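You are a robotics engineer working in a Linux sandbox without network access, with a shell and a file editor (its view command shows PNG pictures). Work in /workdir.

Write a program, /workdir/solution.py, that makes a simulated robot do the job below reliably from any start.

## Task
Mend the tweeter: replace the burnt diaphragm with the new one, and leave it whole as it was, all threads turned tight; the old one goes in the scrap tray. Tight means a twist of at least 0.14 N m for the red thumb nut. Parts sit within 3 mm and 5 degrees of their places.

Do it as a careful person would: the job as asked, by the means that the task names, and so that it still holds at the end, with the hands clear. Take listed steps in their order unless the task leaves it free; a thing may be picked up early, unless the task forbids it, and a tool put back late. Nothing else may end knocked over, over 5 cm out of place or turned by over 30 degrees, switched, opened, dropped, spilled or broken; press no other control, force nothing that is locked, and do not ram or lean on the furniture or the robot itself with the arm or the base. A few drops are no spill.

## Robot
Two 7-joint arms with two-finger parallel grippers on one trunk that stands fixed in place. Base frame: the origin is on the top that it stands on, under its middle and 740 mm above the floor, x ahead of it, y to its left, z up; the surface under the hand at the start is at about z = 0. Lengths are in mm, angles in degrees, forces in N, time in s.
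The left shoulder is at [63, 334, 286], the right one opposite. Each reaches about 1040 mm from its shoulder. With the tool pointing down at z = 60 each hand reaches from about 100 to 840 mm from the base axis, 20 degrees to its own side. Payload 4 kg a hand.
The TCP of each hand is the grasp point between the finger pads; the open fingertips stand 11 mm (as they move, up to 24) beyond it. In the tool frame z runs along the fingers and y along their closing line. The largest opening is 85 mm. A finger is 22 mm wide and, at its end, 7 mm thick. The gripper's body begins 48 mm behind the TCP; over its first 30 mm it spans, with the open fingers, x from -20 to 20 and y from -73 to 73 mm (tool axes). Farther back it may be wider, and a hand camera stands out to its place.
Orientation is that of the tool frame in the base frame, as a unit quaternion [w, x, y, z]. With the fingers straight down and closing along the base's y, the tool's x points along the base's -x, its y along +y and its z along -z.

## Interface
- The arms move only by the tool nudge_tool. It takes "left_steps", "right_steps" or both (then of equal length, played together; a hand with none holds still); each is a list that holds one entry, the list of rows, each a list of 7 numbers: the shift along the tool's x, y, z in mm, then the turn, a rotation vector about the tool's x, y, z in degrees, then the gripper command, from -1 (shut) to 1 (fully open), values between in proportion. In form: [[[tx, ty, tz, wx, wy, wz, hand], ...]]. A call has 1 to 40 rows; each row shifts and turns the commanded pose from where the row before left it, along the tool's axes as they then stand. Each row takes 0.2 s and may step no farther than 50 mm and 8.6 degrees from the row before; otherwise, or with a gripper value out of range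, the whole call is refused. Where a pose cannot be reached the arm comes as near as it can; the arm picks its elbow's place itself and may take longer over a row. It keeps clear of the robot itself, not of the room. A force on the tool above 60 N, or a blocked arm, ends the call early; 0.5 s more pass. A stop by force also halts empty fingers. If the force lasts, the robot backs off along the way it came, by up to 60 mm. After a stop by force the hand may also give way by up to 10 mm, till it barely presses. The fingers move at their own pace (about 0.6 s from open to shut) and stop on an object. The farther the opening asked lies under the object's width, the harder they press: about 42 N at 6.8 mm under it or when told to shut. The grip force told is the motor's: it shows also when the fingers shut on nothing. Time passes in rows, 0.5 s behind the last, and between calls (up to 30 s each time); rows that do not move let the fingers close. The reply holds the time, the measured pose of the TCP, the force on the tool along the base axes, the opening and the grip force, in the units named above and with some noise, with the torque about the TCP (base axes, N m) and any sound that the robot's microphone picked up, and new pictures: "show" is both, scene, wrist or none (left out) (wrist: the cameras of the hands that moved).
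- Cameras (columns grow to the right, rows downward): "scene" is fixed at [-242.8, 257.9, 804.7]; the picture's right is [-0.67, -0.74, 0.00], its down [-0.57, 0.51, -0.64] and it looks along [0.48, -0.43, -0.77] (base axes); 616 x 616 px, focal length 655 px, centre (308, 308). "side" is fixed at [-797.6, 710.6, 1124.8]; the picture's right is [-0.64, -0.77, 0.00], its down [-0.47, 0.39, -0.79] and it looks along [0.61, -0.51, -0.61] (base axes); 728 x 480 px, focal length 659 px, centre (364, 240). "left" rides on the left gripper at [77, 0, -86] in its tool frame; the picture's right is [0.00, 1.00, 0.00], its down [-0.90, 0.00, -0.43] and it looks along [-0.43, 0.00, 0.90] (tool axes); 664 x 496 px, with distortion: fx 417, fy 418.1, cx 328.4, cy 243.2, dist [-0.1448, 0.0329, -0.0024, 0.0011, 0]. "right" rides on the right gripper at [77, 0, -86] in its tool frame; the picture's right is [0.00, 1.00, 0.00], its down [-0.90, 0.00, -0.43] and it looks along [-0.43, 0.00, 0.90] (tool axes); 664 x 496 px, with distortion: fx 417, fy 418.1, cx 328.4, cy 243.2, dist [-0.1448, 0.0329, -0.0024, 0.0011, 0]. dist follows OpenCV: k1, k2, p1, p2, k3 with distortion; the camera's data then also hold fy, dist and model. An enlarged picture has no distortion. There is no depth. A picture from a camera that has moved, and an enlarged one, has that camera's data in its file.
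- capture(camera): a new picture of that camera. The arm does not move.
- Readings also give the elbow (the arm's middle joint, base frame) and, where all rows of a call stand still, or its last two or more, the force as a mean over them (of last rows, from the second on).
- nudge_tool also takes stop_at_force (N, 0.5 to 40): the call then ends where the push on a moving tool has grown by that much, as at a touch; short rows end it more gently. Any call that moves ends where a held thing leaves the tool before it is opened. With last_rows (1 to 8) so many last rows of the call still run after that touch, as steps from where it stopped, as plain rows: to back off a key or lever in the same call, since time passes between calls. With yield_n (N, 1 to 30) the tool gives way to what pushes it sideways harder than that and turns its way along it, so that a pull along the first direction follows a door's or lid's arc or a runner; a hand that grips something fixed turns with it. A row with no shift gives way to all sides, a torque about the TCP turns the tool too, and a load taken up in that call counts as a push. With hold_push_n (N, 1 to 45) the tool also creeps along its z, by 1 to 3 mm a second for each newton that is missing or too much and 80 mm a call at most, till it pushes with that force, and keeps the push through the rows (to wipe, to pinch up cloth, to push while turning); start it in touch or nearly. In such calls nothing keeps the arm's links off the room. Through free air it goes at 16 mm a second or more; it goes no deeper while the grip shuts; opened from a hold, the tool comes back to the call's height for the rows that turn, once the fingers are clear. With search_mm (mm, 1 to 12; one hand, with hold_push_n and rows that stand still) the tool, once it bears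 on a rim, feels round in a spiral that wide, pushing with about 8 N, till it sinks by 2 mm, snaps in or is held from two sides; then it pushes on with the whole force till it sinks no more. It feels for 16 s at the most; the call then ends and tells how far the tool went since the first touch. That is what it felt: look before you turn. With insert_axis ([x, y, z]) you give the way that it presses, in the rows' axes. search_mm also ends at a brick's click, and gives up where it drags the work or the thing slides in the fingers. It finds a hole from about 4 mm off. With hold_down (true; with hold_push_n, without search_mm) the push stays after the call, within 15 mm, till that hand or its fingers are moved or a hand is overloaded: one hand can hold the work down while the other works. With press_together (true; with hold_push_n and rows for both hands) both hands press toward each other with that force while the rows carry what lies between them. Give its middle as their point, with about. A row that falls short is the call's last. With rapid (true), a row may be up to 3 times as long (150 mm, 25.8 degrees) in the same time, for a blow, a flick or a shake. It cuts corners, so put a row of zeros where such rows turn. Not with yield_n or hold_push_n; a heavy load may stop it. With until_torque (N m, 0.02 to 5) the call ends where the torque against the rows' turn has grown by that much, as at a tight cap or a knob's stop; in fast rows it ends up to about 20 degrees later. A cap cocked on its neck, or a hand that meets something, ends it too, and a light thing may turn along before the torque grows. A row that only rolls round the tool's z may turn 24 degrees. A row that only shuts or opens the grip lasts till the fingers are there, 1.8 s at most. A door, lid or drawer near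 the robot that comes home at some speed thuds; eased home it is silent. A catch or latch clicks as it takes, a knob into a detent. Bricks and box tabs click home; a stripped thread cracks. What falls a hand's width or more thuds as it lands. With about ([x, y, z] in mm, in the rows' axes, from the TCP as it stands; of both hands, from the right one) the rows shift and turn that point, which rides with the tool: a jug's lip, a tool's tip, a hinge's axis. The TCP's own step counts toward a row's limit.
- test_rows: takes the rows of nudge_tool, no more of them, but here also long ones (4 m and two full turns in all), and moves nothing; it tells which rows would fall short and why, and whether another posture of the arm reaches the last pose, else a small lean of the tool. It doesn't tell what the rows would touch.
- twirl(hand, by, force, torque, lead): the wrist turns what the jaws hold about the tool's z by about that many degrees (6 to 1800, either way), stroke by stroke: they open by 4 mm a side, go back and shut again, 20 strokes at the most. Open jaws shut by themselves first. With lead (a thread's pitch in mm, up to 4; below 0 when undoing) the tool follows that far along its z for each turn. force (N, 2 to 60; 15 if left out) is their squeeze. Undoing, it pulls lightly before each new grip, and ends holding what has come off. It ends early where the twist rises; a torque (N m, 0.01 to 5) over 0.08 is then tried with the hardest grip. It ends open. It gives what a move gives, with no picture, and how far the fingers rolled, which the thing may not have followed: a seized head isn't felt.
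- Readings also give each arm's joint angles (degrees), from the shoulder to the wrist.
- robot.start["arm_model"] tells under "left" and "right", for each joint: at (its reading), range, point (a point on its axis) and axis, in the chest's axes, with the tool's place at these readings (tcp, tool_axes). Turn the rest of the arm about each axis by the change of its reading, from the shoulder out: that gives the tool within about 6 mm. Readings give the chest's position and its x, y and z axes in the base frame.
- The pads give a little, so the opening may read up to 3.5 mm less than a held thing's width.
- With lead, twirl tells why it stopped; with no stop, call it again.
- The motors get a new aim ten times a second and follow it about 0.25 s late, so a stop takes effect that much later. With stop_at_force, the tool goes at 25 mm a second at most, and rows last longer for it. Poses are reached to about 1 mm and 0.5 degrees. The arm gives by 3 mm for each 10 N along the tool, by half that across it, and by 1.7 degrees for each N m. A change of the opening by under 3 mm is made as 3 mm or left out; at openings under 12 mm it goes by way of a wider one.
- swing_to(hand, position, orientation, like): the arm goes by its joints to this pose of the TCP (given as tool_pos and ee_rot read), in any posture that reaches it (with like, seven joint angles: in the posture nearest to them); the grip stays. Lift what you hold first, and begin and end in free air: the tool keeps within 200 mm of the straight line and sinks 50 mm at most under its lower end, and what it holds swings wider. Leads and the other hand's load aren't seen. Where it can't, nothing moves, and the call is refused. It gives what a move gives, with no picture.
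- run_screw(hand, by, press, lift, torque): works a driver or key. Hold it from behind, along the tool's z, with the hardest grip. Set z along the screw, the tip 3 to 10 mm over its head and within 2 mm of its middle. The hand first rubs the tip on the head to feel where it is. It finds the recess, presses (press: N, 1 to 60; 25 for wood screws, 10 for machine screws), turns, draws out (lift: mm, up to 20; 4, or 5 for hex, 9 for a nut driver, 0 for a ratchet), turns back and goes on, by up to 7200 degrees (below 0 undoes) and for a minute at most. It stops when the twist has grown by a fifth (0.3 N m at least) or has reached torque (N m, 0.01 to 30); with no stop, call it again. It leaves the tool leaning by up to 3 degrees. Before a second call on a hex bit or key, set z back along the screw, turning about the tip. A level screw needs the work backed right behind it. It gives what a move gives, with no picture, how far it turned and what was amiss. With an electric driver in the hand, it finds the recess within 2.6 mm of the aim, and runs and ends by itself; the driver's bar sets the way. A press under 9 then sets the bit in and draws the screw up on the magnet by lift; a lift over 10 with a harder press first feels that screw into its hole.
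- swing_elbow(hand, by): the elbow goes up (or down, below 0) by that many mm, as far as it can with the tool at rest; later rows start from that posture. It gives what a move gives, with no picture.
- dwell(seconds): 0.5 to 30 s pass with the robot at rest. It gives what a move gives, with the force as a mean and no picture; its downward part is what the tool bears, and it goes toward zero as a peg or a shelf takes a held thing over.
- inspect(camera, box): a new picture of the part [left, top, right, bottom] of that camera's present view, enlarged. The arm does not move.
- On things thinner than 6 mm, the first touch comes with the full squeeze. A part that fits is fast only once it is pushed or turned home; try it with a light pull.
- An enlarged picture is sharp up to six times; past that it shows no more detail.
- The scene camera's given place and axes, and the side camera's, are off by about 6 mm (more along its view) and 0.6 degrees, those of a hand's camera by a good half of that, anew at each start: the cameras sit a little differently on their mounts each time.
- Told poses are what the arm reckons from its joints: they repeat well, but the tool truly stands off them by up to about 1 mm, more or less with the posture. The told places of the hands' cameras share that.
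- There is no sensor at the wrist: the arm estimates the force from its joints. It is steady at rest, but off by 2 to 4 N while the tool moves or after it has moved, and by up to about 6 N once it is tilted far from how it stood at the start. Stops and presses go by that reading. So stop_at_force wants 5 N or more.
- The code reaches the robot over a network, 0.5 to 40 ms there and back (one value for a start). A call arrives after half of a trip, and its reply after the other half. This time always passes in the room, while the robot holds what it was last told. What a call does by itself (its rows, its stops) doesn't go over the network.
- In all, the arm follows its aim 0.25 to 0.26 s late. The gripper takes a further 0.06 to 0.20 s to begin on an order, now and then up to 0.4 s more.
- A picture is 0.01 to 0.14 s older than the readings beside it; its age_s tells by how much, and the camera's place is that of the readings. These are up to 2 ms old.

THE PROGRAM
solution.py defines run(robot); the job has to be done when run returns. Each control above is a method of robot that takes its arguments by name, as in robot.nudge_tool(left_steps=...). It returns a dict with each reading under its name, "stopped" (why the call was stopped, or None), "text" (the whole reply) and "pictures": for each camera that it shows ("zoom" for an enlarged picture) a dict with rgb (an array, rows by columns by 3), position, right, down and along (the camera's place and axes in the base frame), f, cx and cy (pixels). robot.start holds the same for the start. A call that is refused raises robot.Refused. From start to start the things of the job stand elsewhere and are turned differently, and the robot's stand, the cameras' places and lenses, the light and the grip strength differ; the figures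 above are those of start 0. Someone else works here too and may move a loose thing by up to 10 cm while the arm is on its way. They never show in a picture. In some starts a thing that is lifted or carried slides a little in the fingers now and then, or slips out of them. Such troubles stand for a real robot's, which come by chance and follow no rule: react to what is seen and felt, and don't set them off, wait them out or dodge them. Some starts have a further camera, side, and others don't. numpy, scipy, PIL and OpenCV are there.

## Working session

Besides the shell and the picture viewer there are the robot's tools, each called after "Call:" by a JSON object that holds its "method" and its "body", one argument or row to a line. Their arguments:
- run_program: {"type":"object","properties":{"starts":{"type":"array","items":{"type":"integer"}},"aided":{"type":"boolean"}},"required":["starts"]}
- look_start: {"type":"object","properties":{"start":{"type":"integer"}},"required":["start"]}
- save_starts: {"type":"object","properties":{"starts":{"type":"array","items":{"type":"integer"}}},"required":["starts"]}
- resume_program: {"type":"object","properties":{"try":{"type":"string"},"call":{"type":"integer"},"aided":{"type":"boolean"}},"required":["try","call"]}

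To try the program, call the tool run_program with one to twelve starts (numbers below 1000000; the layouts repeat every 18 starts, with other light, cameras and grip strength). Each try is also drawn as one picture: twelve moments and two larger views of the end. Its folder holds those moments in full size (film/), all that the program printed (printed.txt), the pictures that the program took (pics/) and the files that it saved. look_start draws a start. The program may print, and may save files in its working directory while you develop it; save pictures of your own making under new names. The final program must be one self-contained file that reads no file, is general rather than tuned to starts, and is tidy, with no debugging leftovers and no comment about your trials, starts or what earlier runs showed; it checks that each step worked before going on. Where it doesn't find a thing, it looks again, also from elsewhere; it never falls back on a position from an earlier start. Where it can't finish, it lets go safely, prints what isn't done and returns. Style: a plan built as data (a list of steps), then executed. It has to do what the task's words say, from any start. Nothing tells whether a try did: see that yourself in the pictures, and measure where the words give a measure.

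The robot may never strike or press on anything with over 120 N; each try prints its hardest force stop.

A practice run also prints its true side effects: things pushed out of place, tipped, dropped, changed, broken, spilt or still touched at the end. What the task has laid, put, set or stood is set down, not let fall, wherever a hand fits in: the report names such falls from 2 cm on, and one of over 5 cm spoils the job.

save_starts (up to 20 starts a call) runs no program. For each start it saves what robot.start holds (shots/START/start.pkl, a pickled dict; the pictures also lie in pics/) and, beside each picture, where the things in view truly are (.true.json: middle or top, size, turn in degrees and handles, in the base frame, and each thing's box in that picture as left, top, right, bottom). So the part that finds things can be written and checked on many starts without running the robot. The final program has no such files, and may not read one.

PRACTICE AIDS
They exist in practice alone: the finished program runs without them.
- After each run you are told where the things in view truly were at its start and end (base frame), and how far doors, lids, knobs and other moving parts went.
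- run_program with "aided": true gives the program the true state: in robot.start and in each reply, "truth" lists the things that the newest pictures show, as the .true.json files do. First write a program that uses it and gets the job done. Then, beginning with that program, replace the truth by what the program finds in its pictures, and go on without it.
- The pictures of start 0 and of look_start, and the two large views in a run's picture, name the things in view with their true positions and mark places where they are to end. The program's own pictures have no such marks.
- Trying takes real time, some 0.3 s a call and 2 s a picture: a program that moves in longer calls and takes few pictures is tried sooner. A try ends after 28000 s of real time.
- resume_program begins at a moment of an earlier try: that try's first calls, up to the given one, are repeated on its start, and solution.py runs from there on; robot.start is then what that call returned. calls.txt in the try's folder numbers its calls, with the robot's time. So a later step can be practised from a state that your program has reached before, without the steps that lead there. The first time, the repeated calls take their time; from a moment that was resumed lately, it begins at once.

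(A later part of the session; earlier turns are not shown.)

Call:
{"method": "run_program", "body": {
  "starts": [100,101,102,103,104,105,106,107,108,109,110,111]
}}

```text
start 100: the program ran to its end; ended at 770 s after 412 calls; force stops 0; side effects: none; picture: runs/013_start100/film.png
truly, at the start (base frame, mm): tweeter magnet middle [213.0, -110.0, 43.0], turned -67.0 degrees; new diaphragm middle [328.0, -268.0, 15.0], turned 0.0 degrees; tweeter cover middle [213.0, -110.0, 75.0], turned -67.0 degrees; red thumb nut middle [232.0, -155.0, 85.0], turned -67.0 degrees; red thumb nut middle [195.0, -64.0, 85.0], turned -67.0 degrees; scrap tray top [277.0, 136.0, 4.0], turned -88.0 degrees; tweeter leaflet middle [560.0, -73.0, 133.0], turned -104.0 degrees; spares board middle [255.0, -307.0, 4.0], turned -79.0 degrees; teal t-shirt middle [381.0, -582.0, 48.0], its own corners (two of the hem, then the upper outer ends) [[373.0, -488.0, 7.0], [400.0, -592.0, 6.0], [252.0, -501.0, 16.0], [440.0, -513.0, 5.0]], the middle of its top edge [349.0, -692.0, 9.0], 12% lying open; scrap tray middle [277.0, 136.0, 15.0], turned -88.0 degrees
truly, at the end (base frame, mm): tweeter magnet middle [214.0, -110.0, 43.0], turned -68.0 degrees; tweeter cover middle [214.0, -111.0, 75.0], turned -68.0 degrees; red thumb nut middle [233.0, -155.0, 85.0], turned 142.0 degrees; red thumb nut middle [195.0, -65.0, 85.0], turned 107.0 degrees; burnt diaphragm middle [276.0, 135.0, 14.0], turned -42.0 degrees; scrap tray top [277.0, 136.0, 4.0], turned -88.0 degrees; blue shorts middle [103.0, -593.0, 90.0], its own corners (two of the hem, then the upper outer ends) [[123.0, -549.0, 67.0], [-26.0, -567.0, 25.0], [-7.0, -662.0, 33.0], [136.0, -669.0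, 24.0]], the middle of its top edge [35.0, -605.0, 40.0], 18% lying open; scrap tray middle [277.0, 136.0, 15.0], turned -88.0 degrees; spares board middle [255.0, -307.0, 4.0], turned -79.0 degrees; beige shorts middle [101.0, -583.0, 30.0], its own corners (two of the hem, then the upper outer ends) [[109.0, -538.0, 5.0], [-22.0, -548.0, 5.0], [-20.0, -652.0, 9.0], [129.0, -677.0, 6.0]], the middle of its top edge [23.0, -604.0, 5.0], 18% lying open; teal t-shirt middle [381.0, -582.0, 48.0], its own corners (two of the hem, then the upper outer ends) [[373.0, -488.0, 7.0], [400.0, -592.0, 6.0], [252.0, -501.0, 16.0], [440.0, -513.0, 5.0]], the middle of its top edge [349.0, -692.0, 9.0], 12% lying open; tweeter leaflet middle [560.0, -73.0, 133.0], turned -104.0 degrees
770 The tweeter is mended.
sim 770 wall 1522 cpu 48 calls 412

start 101: the program ran to its end; ended at 857 s after 463 calls; force stops 1, the hardest at 82 N; side effects: none; picture: runs/013_start101/film.png
truly, at the start (base frame, mm): tweeter magnet middle [429.0, -95.0, 43.0], turned -59.0 degrees; new diaphragm middle [598.0, -71.0, 16.0], turned 10.0 degrees; tweeter cover middle [429.0, -95.0, 75.0], turned -59.0 degrees; red thumb nut middle [455.0, -137.0, 85.0], turned -59.0 degrees; red thumb nut middle [404.0, -53.0, 85.0], turned -59.0 degrees; scrap tray top [232.0, -83.0, 4.0], turned -2.0 degrees; tweeter leaflet middle [451.0, 162.0, 133.0], turned -18.0 degrees; spares board middle [653.0, -143.0, 4.0], turned -21.0 degrees; scrap tray middle [232.0, -83.0, 15.0], turned -2.0 degrees
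truly, at the end (base frame, mm): tweeter magnet middle [429.0, -96.0, 43.0], turned -59.0 degrees; new diaphragm middle [429.0, -96.0, 59.0], turned 96.0 degrees; tweeter cover middle [428.0, -96.0, 75.0], turned -59.0 degrees; red thumb nut middle [454.0, -138.0, 85.0], turned 149.0 degrees; red thumb nut middle [404.0, -54.0, 85.0], turned 131.0 degrees; burnt diaphragm middle [231.0, -82.0, 14.0], turned -125.0 degrees; scrap tray top [232.0, -83.0, 4.0], turned -2.0 degrees; cable reeler supply drum middle [220.0, 630.0, 290.0], turned to 0.0 degrees (shut 0.0, open 360.0); scrap tray middle [232.0, -83.0, 15.0], turned -2.0 degrees; tweeter leaflet middle [451.0, 162.0, 133.0], turned -18.0 degrees; cable reeler crank middle [656.0, 630.0, 302.0], turned to 0.0 degrees (shut 0.0, open 360.0); spares board middle [653.0, -143.0, 4.0], turned -21.0 degrees
truly, parts that move: cable reeler supply drum turns from 0 (shut) to 360 (open) degrees: 0 at the start, 0 to 0 on the way, 0 at the end; cable reeler crank turns from 0 (shut) to 360 (open) degrees: 0 at the start, 0 to 0 on the way, 0 at the end
87   the left arm did not get there: stopped in row 2 (left hand): the force on the tool passed its limit at 82 N (the readings are from after the stop); the commanded pose is now the measured one
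857 The tweeter is mended.
sim 857 wall 1602 cpu 78 calls 463

start 102: the program ran to its end; ended at 832 s after 438 calls; force stops 0; side effects: none; picture: runs/013_start102/film.png
truly, at the start (base frame, mm): tweeter magnet middle [234.0, -159.0, 43.0], turned -104.0 degrees; new diaphragm middle [237.0, -382.0, 18.0], turned -11.0 degrees; tweeter cover middle [234.0, -159.0, 75.0], turned -104.0 degrees; red thumb nut middle [223.0, -207.0, 85.0], turned -104.0 degrees; red thumb nut middle [246.0, -111.0, 85.0], turned -104.0 degrees; scrap tray top [277.0, 154.0, 4.0], turned -68.0 degrees; tweeter leaflet middle [507.0, -35.0, 133.0], turned -83.0 degrees; teal t-shirt middle [381.0, -582.0, 48.0], its own corners (two of the hem, then the upper outer ends) [[373.0, -488.0, 7.0], [400.0, -592.0, 6.0], [252.0, -501.0, 16.0], [440.0, -513.0, 5.0]], the middle of its top edge [349.0, -692.0, 9.0], 12% lying open; spares board middle [262.0, -340.0, 4.0], turned -93.0 degrees; scrap tray middle [277.0, 154.0, 15.0], turned -68.0 degrees
truly, at the end (base frame, mm): tweeter magnet middle [234.0, -159.0, 43.0], turned -103.0 degrees; new diaphragm middle [235.0, -159.0, 59.0], turned -39.0 degrees; tweeter cover middle [234.0, -159.0, 75.0], turned -103.0 degrees; red thumb nut middle [223.0, -206.0, 85.0], turned 109.0 degrees; red thumb nut middle [246.0, -111.0, 85.0], turned 83.0 degrees; burnt diaphragm middle [276.0, 154.0, 14.0], turned -39.0 degrees; scrap tray top [277.0, 154.0, 4.0], turned -68.0 degrees; blue shorts middle [103.0, -593.0, 90.0], its own corners (two of the hem, then the upper outer ends) [[123.0, -549.0, 67.0], [-26.0, -567.0, 25.0], [-7.0, -662.0, 33.0], [136.0, -669.0, 24.0]], the middle of its top edge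 [35.0, -605.0, 40.0], 18% lying open; tweeter leaflet middle [507.0, -35.0, 133.0], turned -83.0 degrees; spares board middle [262.0, -340.0, 4.0], turned -93.0 degrees; scrap tray middle [277.0, 154.0, 15.0], turned -68.0 degrees; beige shorts middle [101.0, -583.0, 30.0], its own corners (two of the hem, then the upper outer ends) [[109.0, -538.0, 5.0], [-22.0, -548.0, 5.0], [-20.0, -652.0, 9.0], [129.0, -677.0, 6.0]], the middle of its top edge [23.0, -604.0, 5.0], 18% lying open; teal t-shirt middle [381.0, -582.0, 48.0], its own corners (two of the hem, then the upper outer ends) [[373.0, -488.0, 7.0], [400.0, -592.0, 6.0], [252.0, -501.0, 16.0], [440.0, -513.0, 5.0]], the middle of its top edge [349.0, -692.0, 9.0], 12% lying open
832 The tweeter is mended.
sim 832 wall 1546 cpu 60 calls 438

start 103: the program ran to its end; ended at 811 s after 450 calls; force stops 0; side effects: none; picture: runs/013_start103/film.png
truly, at the start (base frame, mm): tweeter magnet middle [479.0, -47.0, 43.0], turned 31.0 degrees; new diaphragm middle [716.0, -148.0, 18.0], turned 58.0 degrees; tweeter cover middle [479.0, -47.0, 75.0], turned 31.0 degrees; red thumb nut middle [521.0, -22.0, 85.0], turned 31.0 degrees; red thumb nut middle [437.0, -72.0, 85.0], turned 31.0 degrees; scrap tray top [188.0, -107.0, 4.0], turned 3.0 degrees; tweeter leaflet middle [411.0, 202.0, 133.0], turned 16.0 degrees; spares board middle [670.0, -95.0, 4.0], turned 0.0 degrees; scrap tray middle [188.0, -107.0, 15.0], turned 3.0 degrees
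truly, at the end (base frame, mm): tweeter magnet middle [479.0, -46.0, 43.0], turned 30.0 degrees; new diaphragm middle [479.0, -47.0, 60.0], turned 74.0 degrees; tweeter cover middle [480.0, -47.0, 75.0], turned 30.0 degrees; red thumb nut middle [522.0, -22.0, 85.0], turned -141.0 degrees; red thumb nut middle [437.0, -71.0, 85.0], turned -116.0 degrees; burnt diaphragm middle [187.0, -108.0, 14.0], turned 60.0 degrees; scrap tray top [188.0, -107.0, 4.0], turned 3.0 degrees; cable reeler supply drum middle [220.0, 630.0, 290.0], turned to 0.0 degrees (shut 0.0, open 360.0); tweeter leaflet middle [411.0, 202.0, 133.0], turned 16.0 degrees; scrap tray middle [188.0, -107.0, 15.0], turned 3.0 degrees; spares board middle [670.0, -95.0, 4.0], turned 0.0 degrees
truly, parts that move: cable reeler supply drum turns from 0 (shut) to 360 (open) degrees: 0 at the start, 0 to 0 on the way, 0 at the end
397     land 5.96
406     land 6.05
417     land 3.63
427     land 4.58
811 The tweeter is mended.
sim 811 wall 1587 cpu 51 calls 450

start 104: the program ran to its end; ended at 774 s after 406 calls; force stops 0; side effects: none; picture: runs/013_start104/film.png
truly, at the start (base frame, mm): tweeter magnet middle [177.0, -24.0, 43.0], turned -97.0 degrees; new diaphragm middle [286.0, -308.0, 18.0], turned 113.0 degrees; tweeter cover middle [177.0, -24.0, 75.0], turned -97.0 degrees; red thumb nut middle [171.0, -72.0, 85.0], turned -97.0 degrees; red thumb nut middle [183.0, 25.0, 85.0], turned -97.0 degrees; scrap tray top [251.0, 144.0, 4.0], turned -92.0 degrees; tweeter leaflet middle [520.0, -73.0, 133.0], turned -80.0 degrees; spares board middle [279.0, -358.0, 4.0], turned -85.0 degrees; scrap tray middle [251.0, 144.0, 15.0], turned -92.0 degrees
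truly, at the end (base frame, mm): tweeter magnet middle [178.0, -23.0, 43.0], turned -98.0 degrees; new diaphragm middle [178.0, -23.0, 59.0], turned 83.0 degrees; tweeter cover middle [178.0, -24.0, 75.0], turned -98.0 degrees; red thumb nut middle [171.0, -72.0, 85.0], turned 97.0 degrees; red thumb nut middle [185.0, 25.0, 85.0], turned 85.0 degrees; burnt diaphragm middle [252.0, 145.0, 14.0], turned -44.0 degrees; scrap tray top [251.0, 144.0, 4.0], turned -92.0 degrees; scrap tray middle [251.0, 144.0, 15.0], turned -92.0 degrees; blue shorts middle [103.0, -593.0, 90.0], its own corners (two of the hem, then the upper outer ends) [[123.0, -549.0, 67.0], [-26.0, -567.0, 25.0], [-7.0, -662.0, 33.0], [136.0, -669.0, 24.0]], the middle of its top edge [35.0, -605.0, 40.0], 18% lying open; tweeter leaflet middle [520.0, -73.0, 133.0], turned -80.0 degrees; beige shorts middle [100.0, -584.0, 30.0], its own corners (two of the hem, then the upper outer ends) [[109.0, -538.0, 5.0], [-23.0, -548.0, 5.0], [-20.0, -652.0, 9.0], [129.0, -677.0, 6.0]], the middle of its top edge [23.0, -604.0, 5.0], 18% lying open; teal t-shirt middle [380.0, -582.0, 48.0], its own corners (two of the hem, then the upper outer ends) [[372.0, -488.0, 7.0], [400.0, -592.0, 6.0], [251.0, -501.0, 16.0], [440.0, -513.0, 5.0]], the middle of its top edge [348.0, -692.0, 9.0], 12% lying open
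774 The tweeter is mended.
sim 774 wall 1459 cpu 46 calls 406

start 105: the program ran to its end; ended at 800 s after 424 calls; force stops 0; side effects: none; picture: runs/013_start105/film.png
truly, at the start (base frame, mm): tweeter magnet middle [418.0, -41.0, 43.0], turned 37.0 degrees; new diaphragm middle [614.0, -20.0, 15.0], turned -167.0 degrees; tweeter cover middle [418.0, -41.0, 75.0], turned 37.0 degrees; red thumb nut middle [458.0, -11.0, 85.0], turned 37.0 degrees; red thumb nut middle [379.0, -70.0, 85.0], turned 37.0 degrees; scrap tray top [187.0, -113.0, 4.0], turned -25.0 degrees; tweeter leaflet middle [404.0, 166.0, 133.0], turned 0.0 degrees; spares board middle [698.0, -67.0, 4.0], turned 11.0 degrees; scrap tray middle [187.0, -113.0, 15.0], turned -25.0 degrees
truly, at the end (base frame, mm): tweeter magnet middle [419.0, -41.0, 43.0], turned 37.0 degrees; new diaphragm middle [419.0, -41.0, 60.0], turned -157.0 degrees; tweeter cover middle [418.0, -41.0, 75.0], turned 37.0 degrees; red thumb nut middle [458.0, -12.0, 85.0], turned -137.0 degrees; red thumb nut middle [380.0, -71.0, 85.0], turned -117.0 degrees; burnt diaphragm middle [190.0, -102.0, 14.0], turned 60.0 degrees; scrap tray top [186.0, -113.0, 4.0], turned -25.0 degrees; cable reeler supply drum middle [220.0, 630.0, 290.0], turned to 0.0 degrees (shut 0.0, open 360.0); tweeter leaflet middle [404.0, 166.0, 133.0], turned 0.0 degrees; scrap tray middle [186.0, -113.0, 15.0], turned -25.0 degrees
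truly, parts that move: cable reeler supply drum turns from 0 (shut) to 360 (open) degrees: 0 at the start, 0 to 0 on the way, 0 at the end
800 The tweeter is mended.
sim 800 wall 1511 cpu 70 calls 424

start 106: the program ran to its end; ended at 751 s after 406 calls; force stops 0; side effects: none; picture: runs/013_start106/film.png
truly, at the start (base frame, mm): tweeter magnet middle [205.0, -33.0, 43.0], turned -123.0 degrees; new diaphragm middle [320.0, -255.0, 18.0], turned 53.0 degrees; tweeter cover middle [205.0, -33.0, 75.0], turned -123.0 degrees; red thumb nut middle [178.0, -75.0, 85.0], turned -123.0 degrees; red thumb nut middle [231.0, 8.0, 85.0], turned -123.0 degrees; scrap tray top [265.0, 170.0, 4.0], turned -92.0 degrees; tweeter leaflet middle [533.0, -101.0, 133.0], turned -73.0 degrees; scrap tray middle [265.0, 170.0, 15.0], turned -92.0 degrees; spares board middle [253.0, -284.0, 4.0], turned -102.0 degrees
truly, at the end (base frame, mm): tweeter magnet middle [204.0, -33.0, 43.0], turned -122.0 degrees; new diaphragm middle [205.0, -33.0, 60.0], turned -14.0 degrees; tweeter cover middle [204.0, -34.0, 75.0], turned -123.0 degrees; red thumb nut middle [178.0, -75.0, 85.0], turned 103.0 degrees; red thumb nut middle [230.0, 8.0, 85.0], turned 59.0 degrees; burnt diaphragm middle [265.0, 168.0, 14.0], turned -39.0 degrees; scrap tray top [265.0, 170.0, 4.0], turned -92.0 degrees; scrap tray middle [265.0, 170.0, 15.0], turned -92.0 degrees; blue shorts middle [103.0, -593.0, 90.0], its own corners (two of the hem, then the upper outer ends) [[123.0, -549.0, 67.0], [-26.0, -567.0, 25.0], [-7.0, -662.0, 33.0], [136.0, -669.0, 24.0]], the middle of its top edge [35.0, -605.0, 40.0], 18% lying open; beige shorts middle [101.0, -583.0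, 30.0], its own corners (two of the hem, then the upper outer ends) [[109.0, -538.0, 5.0], [-22.0, -548.0, 5.0], [-20.0, -652.0, 9.0], [129.0, -677.0, 6.0]], the middle of its top edge [23.0, -604.0, 5.0], 18% lying open; teal t-shirt middle [381.0, -582.0, 48.0], its own corners (two of the hem, then the upper outer ends) [[373.0, -488.0, 7.0], [400.0, -592.0, 6.0], [252.0, -501.0, 16.0], [440.0, -513.0, 5.0]], the middle of its top edge [349.0, -692.0, 9.0], 12% lying open
751 The tweeter is mended.
sim 751 wall 1470 cpu 47 calls 406

start 107: the program ran to its end; ended at 748 s after 406 calls; force stops 0; side effects: none; picture: runs/013_start107/film.png
truly, at the start (base frame, mm): tweeter magnet middle [423.0, -221.0, 43.0], turned -34.0 degrees; new diaphragm middle [638.0, -52.0, 18.0], turned 48.0 degrees; tweeter cover middle [423.0, -221.0, 75.0], turned -34.0 degrees; red thumb nut middle [463.0, -249.0, 85.0], turned -34.0 degrees; red thumb nut middle [382.0, -194.0, 85.0], turned -34.0 degrees; scrap tray top [232.0, -82.0, 4.0], turned -5.0 degrees; tweeter leaflet middle [459.0, 172.0, 133.0], turned 14.0 degrees; scrap tray middle [232.0, -82.0, 15.0], turned -5.0 degrees; spares board middle [680.0, -97.0, 4.0], turned -5.0 degrees
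truly, at the end (base frame, mm): tweeter magnet middle [424.0, -220.0, 43.0], turned -35.0 degrees; new diaphragm middle [424.0, -221.0, 60.0], turned -13.0 degrees; tweeter cover middle [425.0, -220.0, 75.0], turned -35.0 degrees; red thumb nut middle [464.0, -248.0, 85.0], turned 162.0 degrees; red thumb nut middle [384.0, -192.0, 85.0], turned 143.0 degrees; burnt diaphragm middle [235.0, -82.0, 14.0], turned 55.0 degrees; scrap tray top [232.0, -82.0, 4.0], turned -5.0 degrees; cable reeler supply drum middle [220.0, 630.0, 290.0], turned to 0.0 degrees (shut 0.0, open 360.0); scrap tray middle [232.0, -82.0, 15.0], turned -5.0 degrees; cable reeler crank middle [656.0, 630.0, 302.0], turned to 0.0 degrees (shut 0.0, open 360.0)
truly, parts that move: cable reeler supply drum turns from 0 (shut) to 360 (open) degrees: 0 at the start, 0 to 0 on the way, 0 at the end; cable reeler crank turns from 0 (shut) to 360 (open) degrees: 0 at the start, 0 to 0 on the way, 0 at the end
748 The tweeter is mended.
sim 748 wall 1421 cpu 47 calls 406

start 108: the program ran to its end; ended at 884 s after 476 calls; force stops 0; side effects: none; picture: runs/013_start108/film.png
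truly, at the start (base frame, mm): tweeter magnet middle [172.0, -103.0, 43.0], turned -114.0 degrees; new diaphragm middle [213.0, -371.0, 18.0], turned -137.0 degrees; tweeter cover middle [172.0, -103.0, 75.0], turned -114.0 degrees; red thumb nut middle [153.0, -147.0, 85.0], turned -114.0 degrees; red thumb nut middle [192.0, -58.0, 85.0], turned -114.0 degrees; scrap tray top [205.0, 139.0, 4.0], turned -117.0 degrees; tweeter leaflet middle [476.0, -6.0, 133.0], turned -78.0 degrees; teal t-shirt middle [381.0, -582.0, 48.0], its own corners (two of the hem, then the upper outer ends) [[373.0, -488.0, 7.0], [400.0, -592.0, 6.0], [252.0, -501.0, 16.0], [440.0, -513.0, 5.0]], the middle of its top edge [349.0, -692.0, 9.0], 12% lying open; scrap tray middle [205.0, 139.0, 15.0], turned -117.0 degrees; spares board middle [230.0, -302.0, 4.0], turned -80.0 degrees
truly, at the end (base frame, mm): tweeter magnet middle [172.0, -102.0, 43.0], turned -114.0 degrees; new diaphragm middle [172.0, -103.0, 60.0], turned -135.0 degrees; tweeter cover middle [172.0, -103.0, 75.0], turned -114.0 degrees; red thumb nut middle [153.0, -147.0, 85.0], turned 102.0 degrees; red thumb nut middle [192.0, -58.0, 85.0], turned 75.0 degrees; burnt diaphragm middle [210.0, 122.0, 14.0], turned -53.0 degrees; scrap tray top [205.0, 139.0, 4.0], turned -117.0 degrees; scrap tray middle [205.0, 139.0, 15.0], turned -117.0 degrees; blue shorts middle [103.0, -593.0, 90.0], its own corners (two of the hem, then the upper outer ends) [[123.0, -549.0, 67.0], [-26.0, -567.0, 25.0], [-7.0, -662.0, 33.0], [136.0, -669.0, 24.0]], the middle of its top edge [35.0, -605.0, 40.0], 18% lying open; tweeter leaflet middle [476.0, -6.0, 133.0], turned -78.0 degrees; spares board middle [230.0, -302.0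, 4.0], turned -80.0 degrees; beige shorts middle [101.0, -583.0, 30.0], its own corners (two of the hem, then the upper outer ends) [[109.0, -538.0, 5.0], [-22.0, -548.0, 5.0], [-20.0, -652.0, 9.0], [129.0, -677.0, 6.0]], the middle of its top edge [23.0, -604.0, 5.0], 18% lying open; teal t-shirt middle [381.0, -582.0, 48.0], its own corners (two of the hem, then the upper outer ends) [[373.0, -488.0, 7.0], [400.0, -592.0, 6.0], [252.0, -501.0, 16.0], [440.0, -513.0, 5.0]], the middle of its top edge [349.0, -692.0, 9.0], 12% lying open
884 The tweeter is mended.
sim 884 wall 1575 cpu 74 calls 476

start 109: the program ran to its end; ended at 765 s after 406 calls; force stops 0; side effects: none; picture: runs/013_start109/film.png
truly, at the start (base frame, mm): tweeter magnet middle [371.0, -168.0, 43.0], turned -30.0 degrees; new diaphragm middle [605.0, -75.0, 18.0], turned -95.0 degrees; tweeter cover middle [371.0, -168.0, 75.0], turned -30.0 degrees; red thumb nut middle [414.0, -192.0, 85.0], turned -30.0 degrees; red thumb nut middle [329.0, -143.0, 85.0], turned -30.0 degrees; scrap tray top [136.0, -124.0, 4.0], turned -17.0 degrees; tweeter leaflet middle [355.0, 141.0, 133.0], turned 15.0 degrees; spares board middle [574.0, -109.0, 4.0], turned -3.0 degrees; teal t-shirt middle [882.0, 30.0, 48.0], its own corners (two of the hem, then the upper outer ends) [[788.0, 22.0, 7.0], [892.0, 49.0, 6.0], [801.0, -99.0, 16.0], [813.0, 90.0, 5.0]], the middle of its top edge [992.0, -2.0, 9.0], 12% lying open
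truly, at the end (base frame, mm): tweeter magnet middle [371.0, -168.0, 43.0], turned -30.0 degrees; new diaphragm middle [371.0, -168.0, 59.0], turned -150.0 degrees; tweeter cover middle [371.0, -168.0, 75.0], turned -30.0 degrees; red thumb nut middle [413.0, -192.0, 85.0], turned -168.0 degrees; red thumb nut middle [328.0, -143.0, 85.0], turned 146.0 degrees; burnt diaphragm middle [136.0, -120.0, 14.0], turned 70.0 degrees; scrap tray top [136.0, -123.0, 4.0], turned -17.0 degrees; cable reeler supply drum middle [170.0, 630.0, 290.0], turned to 0.0 degrees (shut 0.0, open 360.0); cable reeler crank middle [606.0, 630.0, 302.0], turned to 0.0 degrees (shut 0.0, open 360.0); scrap tray middle [136.0, -123.0, 15.0], turned -17.0 degrees; tweeter leaflet middle [355.0, 141.0, 133.0], turned 15.0 degrees; spares board middle [574.0, -109.0, 4.0], turned -3.0 degrees
truly, parts that move: cable reeler supply drum turns from 0 (shut) to 360 (open) degrees: 0 at the start, 0 to 0 on the way, 0 at the end; cable reeler crank turns from 0 (shut) to 360 (open) degrees: 0 at the start, 0 to 0 on the way, 0 at the end
765 The tweeter is mended.
sim 765 wall 1453 cpu 47 calls 406

start 110: the program ran to its end; ended at 759 s after 406 calls; force stops 0; side effects: none; picture: runs/013_start110/film.png
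truly, at the start (base frame, mm): tweeter magnet middle [396.0, -60.0, 43.0], turned -59.0 degrees; new diaphragm middle [635.0, -45.0, 18.0], turned 85.0 degrees; tweeter cover middle [396.0, -60.0, 75.0], turned -59.0 degrees; red thumb nut middle [422.0, -102.0, 85.0], turned -59.0 degrees; red thumb nut middle [370.0, -18.0, 85.0], turned -59.0 degrees; scrap tray top [176.0, -116.0, 4.0], turned -20.0 degrees; tweeter leaflet middle [449.0, 158.0, 133.0], turned -4.0 degrees; spares board middle [688.0, -59.0, 4.0], turned 0.0 degrees; scrap tray middle [176.0, -116.0, 15.0], turned -20.0 degrees
truly, at the end (base frame, mm): tweeter magnet middle [396.0, -61.0, 43.0], turned -58.0 degrees; new diaphragm middle [396.0, -61.0, 59.0], turned -178.0 degrees; tweeter cover middle [396.0, -61.0, 75.0], turned -58.0 degrees; red thumb nut middle [422.0, -102.0, 85.0], turned 36.0 degrees; red thumb nut middle [370.0, -19.0, 85.0], turned 132.0 degrees; burnt diaphragm middle [194.0, -113.0, 14.0], turned -119.0 degrees; scrap tray top [176.0, -116.0, 4.0], turned -20.0 degrees; cable reeler supply drum middle [220.0, 630.0, 290.0], turned to 0.0 degrees (shut 0.0, open 360.0); scrap tray middle [176.0, -116.0, 15.0], turned -20.0 degrees; tweeter leaflet middle [449.0, 158.0, 133.0], turned -4.0 degrees
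truly, parts that move: cable reeler supply drum turns from 0 (shut) to 360 (open) degrees: 0 at the start, 0 to 0 on the way, 0 at the end
759 The tweeter is mended.
sim 759 wall 1466 cpu 47 calls 406

start 111: the program ran to its end; ended at 769 s after 428 calls; force stops 0; side effects: none; picture: runs/013_start111/film.png
truly, at the start (base frame, mm): tweeter magnet middle [409.0, -186.0, 43.0], turned 9.0 degrees; new diaphragm middle [568.0, -106.0, 18.0], turned -143.0 degrees; tweeter cover middle [409.0, -186.0, 75.0], turned 9.0 degrees; red thumb nut middle [458.0, -179.0, 85.0], turned 9.0 degrees; red thumb nut middle [361.0, -194.0, 85.0], turned 9.0 degrees; scrap tray top [146.0, -101.0, 4.0], turned 10.0 degrees; tweeter leaflet middle [338.0, 135.0, 133.0], turned 1.0 degrees; spares board middle [623.0, -132.0, 4.0], turned 5.0 degrees
truly, at the end (base frame, mm): tweeter magnet middle [408.0, -186.0, 43.0], turned 8.0 degrees; new diaphragm middle [408.0, -186.0, 60.0], turned -159.0 degrees; tweeter cover middle [407.0, -185.0, 75.0], turned 7.0 degrees; red thumb nut middle [456.0, -179.0, 85.0], turned -166.0 degrees; red thumb nut middle [359.0, -192.0, 85.0], turned -141.0 degrees; burnt diaphragm middle [154.0, -85.0, 14.0], turned 71.0 degrees; scrap tray top [146.0, -101.0, 4.0], turned 10.0 degrees; cable reeler supply drum middle [170.0, 630.0, 290.0], turned to 0.0 degrees (shut 0.0, open 360.0); scrap tray middle [146.0, -101.0, 15.0], turned 10.0 degrees; spares board middle [623.0, -132.0, 4.0], turned 5.0 degrees; tweeter leaflet middle [338.0, 135.0, 133.0], turned 1.0 degrees
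truly, parts that move: cable reeler supply drum turns from 0 (shut) to 360 (open) degrees: 0 at the start, 0 to 0 on the way, 0 at the end
390     land 5.88
400     land 3.56
769 The tweeter is mended.
sim 769 wall 1522 cpu 49 calls 428
```

```bash
cd /workdir; W=220 w/lg 013_start101 30 135 | head -50; grep -h "twirl" runs/013_start10[0-3]/log.txt | sed 's/  */ /g' | cut -c1-330 | head -12; cat runs/013_start101/printed.txt
```

```text
 31.5 #24 approach right [419.2 -91.8 176.9] twist -61 lean 0
 31.5 #25 refine NUT_PAIR [428.74,-96.31,0.25] yaw 122.0 tilt 0.0 match 0.88
 31.5 #25 calib [-3.86,-1.86,-7.05,-0.17,-0.11,-0.02] [428.99,-96.04,0.0] yaw 121.9 tilt 0.0 miss 0.5
 31.5 #26 ** 2. find the scrap tray
 31.5 #28 spot_tray [('1.38',[231.0,-92.0,0.0],0)]
 31.5 #28 spot_tray [('1.26',[231.0,-86.0,0.0],0)]
 39.1 #30 approach right [ 257.8 -150.5 327.6] twist 72 lean 25
 39.1 #31 spot_tray [('1.44',[231.0,-83.0,0.0],0)]
 39.1 #31 ** 3. have the new diaphragm within reach
 39.1 #31 >find new diaphragm
 39.1 #33 spot_part [('0.37',[603.0,-74.0,0.0],0)]
 39.1 #33 spot_part [('0.40',[540.0,-89.0,66.0],0)]
 39.1 #33 spot_part [('0.41',[141.0,565.0,0.0],0)]
 39.1 #33 spot_part []
 46.7 #35 approach right [172. 445.6 310.2] twist 45 lean 35
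 46.7 #36 spot_part [('0.36',[426.0,655.0,0.0],0)]
 46.7 #36 spot_part []
 54.0 #38 approach right [ 359. -190.3 345. ] twist 0 lean 0
 57.6 #40 swing r 0 [331.6,-456.6,449.7] F [0.9,1.6,1.5] g 85.1 0.1 
 60.9 #42 swing l 0 [331.5,203.4,380.2] F [-2.0,2.4,-0.1] g 85.1 0.1 
 64.8 #44 approach left [386.6 -47.1 328.6] twist -0 lean 25
 64.8 #46 refine NUT_PAIR [432.12,-94.58,10.84] yaw 121.6 tilt 0.0 match 0.93
 64.8 #46 calib [-0.0,-0.03,10.72,-0.02,0.0,0.0] [432.01,-94.51,0.0] yaw 121.6 tilt 0.0 miss 0.2
 68.1 #49 approach left [424.3 -86.4 178.1] twist 0 lean 0
 68.1 #50 refine NUT_PAIR [431.03,-94.75,-0.27] yaw 121.6 tilt 0.1 match 0.92
 68.1 #50 calib [0.04,-0.09,10.6,-0.17,0.3,0.03] [430.09,-95.06,0.0] yaw 121.6 tilt 0.0 miss 0.4
 72.0 #53 approach left [419.3 -97.6 178.1] twist 61 lean 0
 72.0 #54 refine NUT_PAIR [428.7,-94.06,-0.29] yaw 121.6 tilt 0.0 match 0.93
 72.0 #54 calib [1.6,0.4,10.66,-0.18,0.3,0.03] [428.52,-95.67,0.0] yaw 121.6 tilt 0.0 miss 0.3
 76.9 #57 approach left [431.7 -85. 178.1] twist -61 lean 0
 76.9 #58 refine NUT_PAIR [428.64,-95.75,0.08] yaw 121.6 tilt 0.0 match 0.93
 76.9 #58 calib [1.69,0.36,10.66,-0.17,0.29,0.03] [428.56,-95.73,0.0] yaw 121.6 tilt 0.0 miss 0.4
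 76.9 #59 >examine new diaphragm None
 87.3 #62 ** the left arm did not get there: stopped in row 2 (left hand): the force on the tool passed its limit at 82 N (the readings are from after the stop); the commanded pose is now the measured one
 88.7 #64 >find new diaphragm
 88.7 #66 spot_part [('0.79',[606.0,-74.0,0.0],0)]
 88.7 #66 spot_part [('0.86',[540.0,-92.0,66.0],0)]
 88.7 #66 spot_part [('0.56',[543.0,679.0,0.0],0),('0.52',[525.0,667.0,0.0],0),('0.49',[561.0,691.0,0.0],0)]
 88.7 #66 spot_part [('0.46',[507.0,640.0,66.0],0),('0.40',[525.0,649.0,66.0],0),('0.37',[534.0,667.0,66.0],0)]
 97.3 #68 approach left [554. -35.5 328.6] twist -0 lean 25
 97.3 #69 spot_part [('1.00',[600.0,-71.0,0.0],0)]
 97.3 #69 spot_part [('0.52',[594.0,-68.0,66.0],0)]
 101.1 #71 approach left [359. 190.7 345. ] twist 0 lean 0
 103.7 #73 swing l 0 [331.5,457.1,450.0] F [-0.9,0.7,0.6] g 85.1 0.0 
 107.0 #75 swing r 0 [331.2,-202.4,379.7] F [-0.3,-1.4,1.8] g 85.1 0.2 
 107.0 #75 >examine new diaphragm None
 111.8 #77 approach right [590.5 -76.4 93.9] twist 0 lean 0
 115.8 #80 approach right [596.3 -60.7 93.9] twist -101 lean 0
 115.8 #81 lying NEW_DIAPHRAGM from [600. -71. 8.] [600.41,-72.6,6.62] yaw -1.7 tilt 16.7 match 0.89
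 115.8 #81 ** 4. take off the first nut
 583.7 #328 twirl l 0 [195.0, -63.8, 105.5] F [1.1, 0.9, 0.3] g 32.3 0.0 q [38, 41, -51, 108, 41, 52, 39] ['fingers rolled: 122.0', 'strokes: 3', 'stopped: the twist at the wrist rose to the torque asked for']
 595.4 #330 twirl l 0 [194.8, -63.7, 105.2] F [0.5, 1.2, -0.7] g 32.3 0.1 q [38, 41, -51, 108, 41, 52, 42] ['fingers rolled: 1.0', 'strokes: 2', 'stopped: the twist at the wrist rose to the torque asked for']
 736.3 #396 twirl l 0 [232.4, -154.8, 106.6] F [0.8, 2.4, 0.0] g 32.7 0.1 q [38, 58, -65, 87, 54, 71, 11] ['fingers rolled: 94.0', 'strokes: 3', 'stopped: the twist at the wrist rose to the torque asked for']
 749.6 #398 twirl l 0 [232.4, -154.7, 106.6] F [0.7, 0.5, -1.8] g 33.7 0.2 q [37, 59, -67, 87, 56, 72, 32] ['fingers rolled: 16.0', 'strokes: 2', 'stopped: the twist at the wrist rose to the torque asked for']
 676.2 #379 twirl r 0 [403.7, -53.3, 106.5] F [0.2, 0.9, 0.1] g 32.3 0.0 q [76, 44, 61, 106, -46, 59, -28] ['fingers rolled: 97.0', 'strokes: 3', 'stopped: the twist at the wrist rose to the torque asked for']
 688.0 #381 twirl r 0 [404.0, -53.4, 106.3] F [-1.5, -0.5, 2.0] g 32.3 0.0 q [76, 44, 61, 105, -45, 59, -32] ['fingers rolled: 1.0', 'strokes: 2', 'stopped: the twist at the wrist rose to the torque asked for']
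 824.6 #447 twirl r 0 [454.1, -137.5, 106.0] F [1.7, 1.5, 0.8] g 33.1 0.1 q [52, 36, 39, 106, -29, 49, -40] ['fingers rolled: 97.0', 'strokes: 3', 'stopped: the twist at the wrist rose to the torque asked for']
 836.5 #449 twirl r 0 [453.9, -137.4, 105.6] F [0.7, 0.2, 2.2] g 32.3 0.1 q [53, 36, 40, 106, -30, 49, -45] ['fingers rolled: 1.0', 'strokes: 2', 'stopped: the twist at the wrist rose to the torque asked for']
 608.0 #336 twirl l 0 [246.1, -110.9, 106.0] F [-0.2, 0.2, 0.1] g 32.3 0.1 q [31, 55, -67, 95, 55, 68, 33] ['fingers rolled: 117.0', 'strokes: 3', 'stopped: the twist at the wrist rose to the torque asked for']
 621.3 #338 twirl l 0 [246.0, -110.9, 105.9] F [-1.3, 1.6, 0.7] g 32.3 0.1 q [30, 58, -71, 95, 58, 71, 62] ['fingers rolled: 22.0', 'strokes: 2', 'stopped: the twist at the wrist rose to the torque asked for']
 799.1 #422 twirl l 0 [223.6, -206.6, 106.0] F [-0.5, -0.5, 1.3] g 33.2 0.1 q [48, 56, -52, 77, 45, 69, 42] ['fingers rolled: 108.0', 'strokes: 3', 'stopped: the twist at the wrist rose to the torque asked for']
 811.0 #424 twirl l 0 [223.4, -206.7, 105.9] F [-0.1, 0.1, 1.8] g 32.3 0.1 q [48, 56, -52, 77, 45, 69, 44] ['fingers rolled: 2.0', 'strokes: 2', 'stopped: the twist at the wrist rose to the torque asked for']
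87   the left arm did not get there: stopped in row 2 (left hand): the force on the tool passed its limit at 82 N (the readings are from after the stop); the commanded pose is now the measured one
857 The tweeter is mended.
sim 857 wall 1602 cpu 78 calls 463
```

View /workdir/runs/013_start101/film.png

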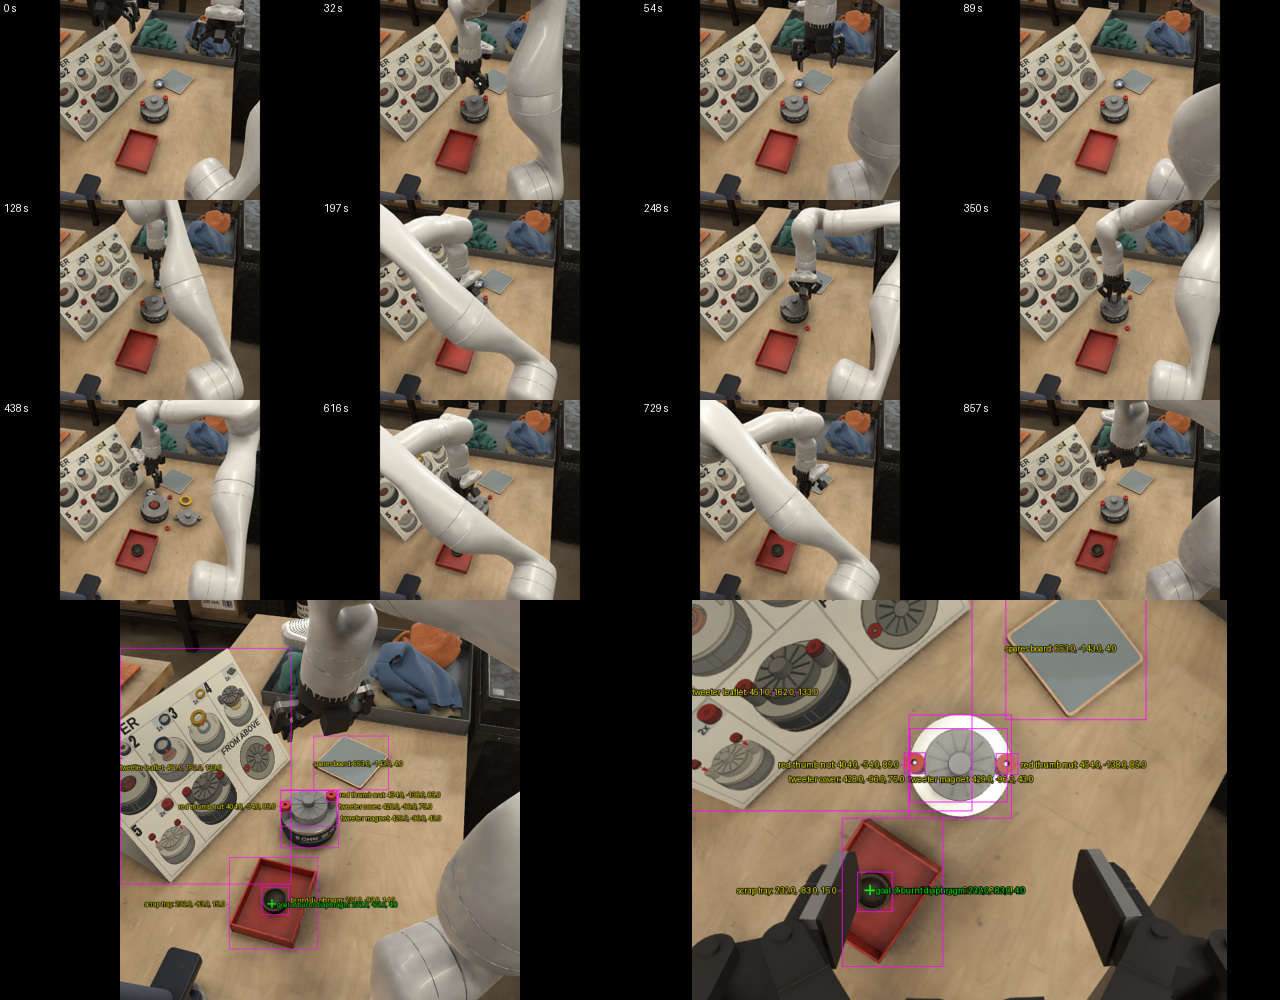

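```bash
cd /workdir; W=200 w/lg 013_start103 380 440 all | grep -v "test\|approach" | cut -c1-150 | head -70
```

```text
 380.8 #213 nudge r 16 [561.5,37.1,65.8] F [0.5,-0.1,2.3] g 74.1 0.2 
 380.8 #213 >measure clamp ring [562.64,37.41,-0.01] yaw 36.0 tilt 0.0
 380.8 #214 refine RING [562.53,37.67,-0.03] yaw 36.0 tilt 0.0 match 0.98
 383.1 #215 nudge r 8 [560.4,37.2,27.2] F [-0.8,-1.1,1.8] g 74.1 0.0 
 384.1 #216 nudge r 2 [563.0,37.7,21.8] F [0.0,-0.4,2.4] g 74.1 0.0 
 385.0 #217 nudge r 1 [563.0,37.7,21.8] F [-0.4,0.0,2.1] g 57.9 27.3 
 385.9 #218 nudge r 2 [562.9,37.6,32.2] F [0.2,-0.3,1.3] g 57.9 27.9 
 389.5 #221 nudge r 12 [437.2,-69.6,130.3] F [0.6,-0.9,0.7] g 57.9 27.9 
 389.5 #221 >check_grip [-0.37,0.0,21.83] yaw -0.1 tilt 0.1 at [436.85,-69.7,108.47] yaw 30.0 tilt 0.3
 389.5 #222 held RING match 0.93
 389.5 #222 grip [0.3,-1.23,21.84] yaw -0.1 tilt 0.1 lean -0.1 at [436.83,-68.29,108.47] yaw 30.0 tilt 0.3
 389.5 #223 refine mate [479.17,-45.97,-0.0] yaw 29.9 tilt 0.0 match 0.93
 389.5 #223 line_up [479.56,-47.18,82.84] az 29.9
 391.0 #224 nudge r 2 [477.8,-47.7,129.1] F [0.7,-1.1,2.1] g 57.9 27.6 
 392.9 #225 nudge r 7 [479.9,-47.2,102.5] F [0.3,-0.4,2.6] g 57.9 27.9 
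 393.8 #226 nudge r 2 [479.8,-47.3,97.1] F [0.4,0.3,2.1] g 57.9 28.1 
 394.6 #227 nudge r 1 [480.0,-46.9,94.8] F [0.4,-0.2,1.9] g 57.9 27.3 
 395.3 #228 nudge r 1 [479.4,-48.0,91.0] F [0.7,-0.7,1.3] g 57.9 27.5 
 396.7 #229 nudge r 7 [479.5,-47.8,88.8] F [0.8,-0.2,2.6] g 57.9 27.9 TOUCH 
 396.7 #229 lower 5.96
 396.7 #229 ** land 5.96
 397.6 #230 nudge r 2 [479.5,-47.6,97.9] F [0.6,-1.2,2.7] g 57.9 27.9 
 399.3 #232 nudge r 4 [436.8,-72.6,131.2] F [0.5,-1.2,2.6] g 57.9 27.8 
 399.3 #232 >check_grip [0.3,-1.23,21.84] yaw -0.1 tilt 0.1 at [436.4,-71.35,109.36] yaw 30.0 tilt 0.1
 399.3 #233 held RING match 0.94
 399.3 #233 grip [0.16,-1.53,21.85] yaw -0.1 tilt 0.1 lean -0.1 at [436.12,-71.17,109.35] yaw 30.0 tilt 0.1
 399.3 #234 refine mate [479.1,-45.93,-0.0] yaw 29.9 tilt 0.0 match 0.93
 399.3 #234 line_up [479.75,-47.31,82.85] az 29.9
 400.7 #235 nudge r 2 [479.2,-47.4,129.4] F [-0.8,-0.9,1.2] g 57.9 27.0 
 402.6 #236 nudge r 7 [480.2,-46.6,103.1] F [-0.7,-0.9,1.7] g 57.9 27.9 
 403.6 #237 nudge r 2 [481.5,-46.9,97.9] F [0.2,-0.2,2.0] g 57.9 26.9 
 404.3 #238 nudge r 1 [480.5,-46.5,94.2] F [0.9,-0.2,2.6] g 57.9 27.8 
 405.0 #239 nudge r 1 [480.2,-47.7,91.8] F [0.2,-0.7,1.5] g 57.9 27.3 
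 406.4 #240 nudge r 7 [480.4,-47.3,88.9] F [-0.2,-0.6,2.9] g 57.9 27.5 TOUCH 
 406.4 #240 lower 6.05
 406.4 #240 ** land 6.05
 407.3 #241 nudge r 2 [480.5,-47.1,98.3] F [-0.1,-0.7,1.3] g 57.9 27.9 
 409.0 #243 nudge r 4 [436.7,-72.4,131.0] F [-1.4,-1.2,1.5] g 57.9 27.6 
 409.0 #243 >check_grip [0.16,-1.53,21.85] yaw -0.1 tilt 0.1 at [436.02,-70.97,109.15] yaw 30.0 tilt 0.1
 409.0 #244 held RING match 0.91
 409.0 #244 grip [0.21,-1.52,21.86] yaw -0.1 tilt 0.1 lean -0.1 at [436.07,-70.95,109.14] yaw 30.0 tilt 0.1
 409.0 #245 refine mate [479.24,-45.84,-0.01] yaw 29.9 tilt 0.0 match 0.93
 409.0 #245 line_up [479.86,-47.24,82.87] az 29.9
 410.4 #246 nudge r 2 [477.5,-48.2,130.7] F [0.6,-0.8,2.2] g 57.9 27.8 
 412.6 #247 nudge r 8 [478.6,-47.1,101.7] F [0.9,-0.6,2.2] g 57.9 27.4 
 413.5 #248 nudge r 2 [479.5,-48.2,97.1] F [-0.3,-0.4,2.0] g 57.9 27.9 
 414.2 #249 nudge r 1 [479.1,-47.9,95.1] F [-1.2,-0.4,2.4] g 57.9 27.6 
 414.9 #250 nudge r 1 [478.5,-47.6,91.6] F [0.2,-0.8,2.3] g 57.9 27.7 
 416.6 #251 nudge r 7 [479.3,-47.1,86.5] F [-0.7,-1.2,2.1] g 57.9 28.6 TOUCH 
 416.6 #251 lower 3.63
 416.6 #251 ** land 3.63
 417.6 #252 nudge r 2 [479.5,-47.9,98.0] F [0.5,-1.5,1.4] g 57.9 27.9 
 419.2 #254 nudge r 4 [436.6,-71.5,131.1] F [0.9,-0.3,2.8] g 57.9 28.2 
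 419.2 #254 >check_grip [0.21,-1.52,21.86] yaw -0.1 tilt 0.1 at [435.97,-70.05,109.24] yaw 30.0 tilt 0.1
 419.2 #255 held RING match 0.97
 419.2 #255 grip [0.07,-1.18,23.03] yaw -0.1 tilt 5.5 lean -5.4 at [436.01,-70.41,108.07] yaw 30.0 tilt 5.4
 419.2 #256 refine mate [479.31,-46.22,-0.01] yaw 29.9 tilt 0.0 match 0.94
 419.2 #256 line_up [481.83,-46.37,83.92] az 29.9
 420.7 #257 nudge r 2 [480.6,-47.3,131.3] F [0.1,-1.7,2.0] g 57.9 27.8 
 422.8 #258 nudge r 8 [482.1,-47.4,102.8] F [0.9,-1.0,1.7] g 57.9 28.0 
 423.7 #259 nudge r 2 [482.4,-46.9,98.5] F [0.9,-0.5,1.9] g 57.9 28.0 
 424.4 #260 nudge r 1 [482.3,-47.0,95.4] F [0.2,-0.5,2.6] g 57.9 27.8 
 425.1 #261 nudge r 1 [482.2,-47.2,92.8] F [0.0,0.4,2.7] g 57.9 28.2 
 426.8 #262 nudge r 7 [482.5,-47.2,88.5] F [0.4,-1.6,2.2] g 57.9 27.2 TOUCH 
 426.8 #262 lower 4.58
 426.8 #262 ** land 4.58
 427.7 #263 nudge r 2 [483.3,-47.3,99.6] F [-0.3,-1.2,1.3] g 57.9 27.4 
 429.4 #265 nudge r 4 [438.9,-70.5,132.2] F [0.4,-1.6,1.5] g 57.9 27.3 
 429.4 #265 >check_grip [0.07,-1.18,23.03] yaw -0.1 tilt 5.5 at [436.45,-70.29,109.27] yaw 29.9 tilt 0.2
 429.4 #266 held RING match 0.97
```

```bash
cd /workdir; for r in runs/013_*; do echo -n "$(basename $r) "; grep -h " land " $r/log.txt | awk '{printf "%s ",$NF}'; grep -h "  calib " $r/log.txt | sed -n 4p | sed 's/.*calib//' | cut -c1-50; done
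```

```text
013_start100 0.66 0.76 0.08 0.10 2.50  [2.89, -1.61, 3.14, 0.13, -0.15, 0.0] [212.94, -1
013_start101 1.18 0.98 -0.18 0.30 0.40  [-3.86, -1.86, -7.05, -0.17, -0.11, -0.02] [428.9
013_start102 1.16 0.96 0.29 -0.10 0.41  [1.74, -0.7, -2.94, 0.12, -0.54, -0.1] [234.79, -
013_start103 0.19 5.96 6.05 3.63 4.58 0.46 -0.02 0.00 1.70  [3.28, 0.17, -8.27, -0.06, 0.09, -0.0] [479.58, -
013_start104 0.40 0.96 0.30 0.50 0.40  [-1.54, 3.25, 2.64, -0.14, -0.21, -0.06] [177.73,
013_start105 0.77 0.67 -0.11 0.30 0.10  [1.31, -0.17, -4.95, -0.23, 0.23, 0.01] [419.47, 
013_start106 0.81 0.66 0.22 0.20 0.40  [1.39, 3.68, -4.85, 0.31, 0.1, 0.0] [204.51, -33.
013_start107 0.07 1.17 0.02 0.60 -0.49  [4.42, 2.53, 2.1, -0.32, 0.24, 0.11] [424.27, -22
013_start108 0.86 1.07 0.31 0.20 0.40  [-0.04, -0.74, 2.19, -0.04, 0.18, 0.01] [172.39, 
013_start109 0.26 -0.03 0.20 0.29 0.30  [4.23, -2.26, 1.15, -0.19, -0.02, 0.03] [370.02, 
013_start110 1.01 0.66 -0.09 0.70 2.20  [-0.52, -5.04, -4.09, -0.42, 0.28, 0.05] [395.39,
013_start111 0.61 5.88 3.56 0.45 0.10 -0.01 0.20  [-2.43, -3.51, 0.39, -0.48, -0.13, -0.0] [408.11,
```

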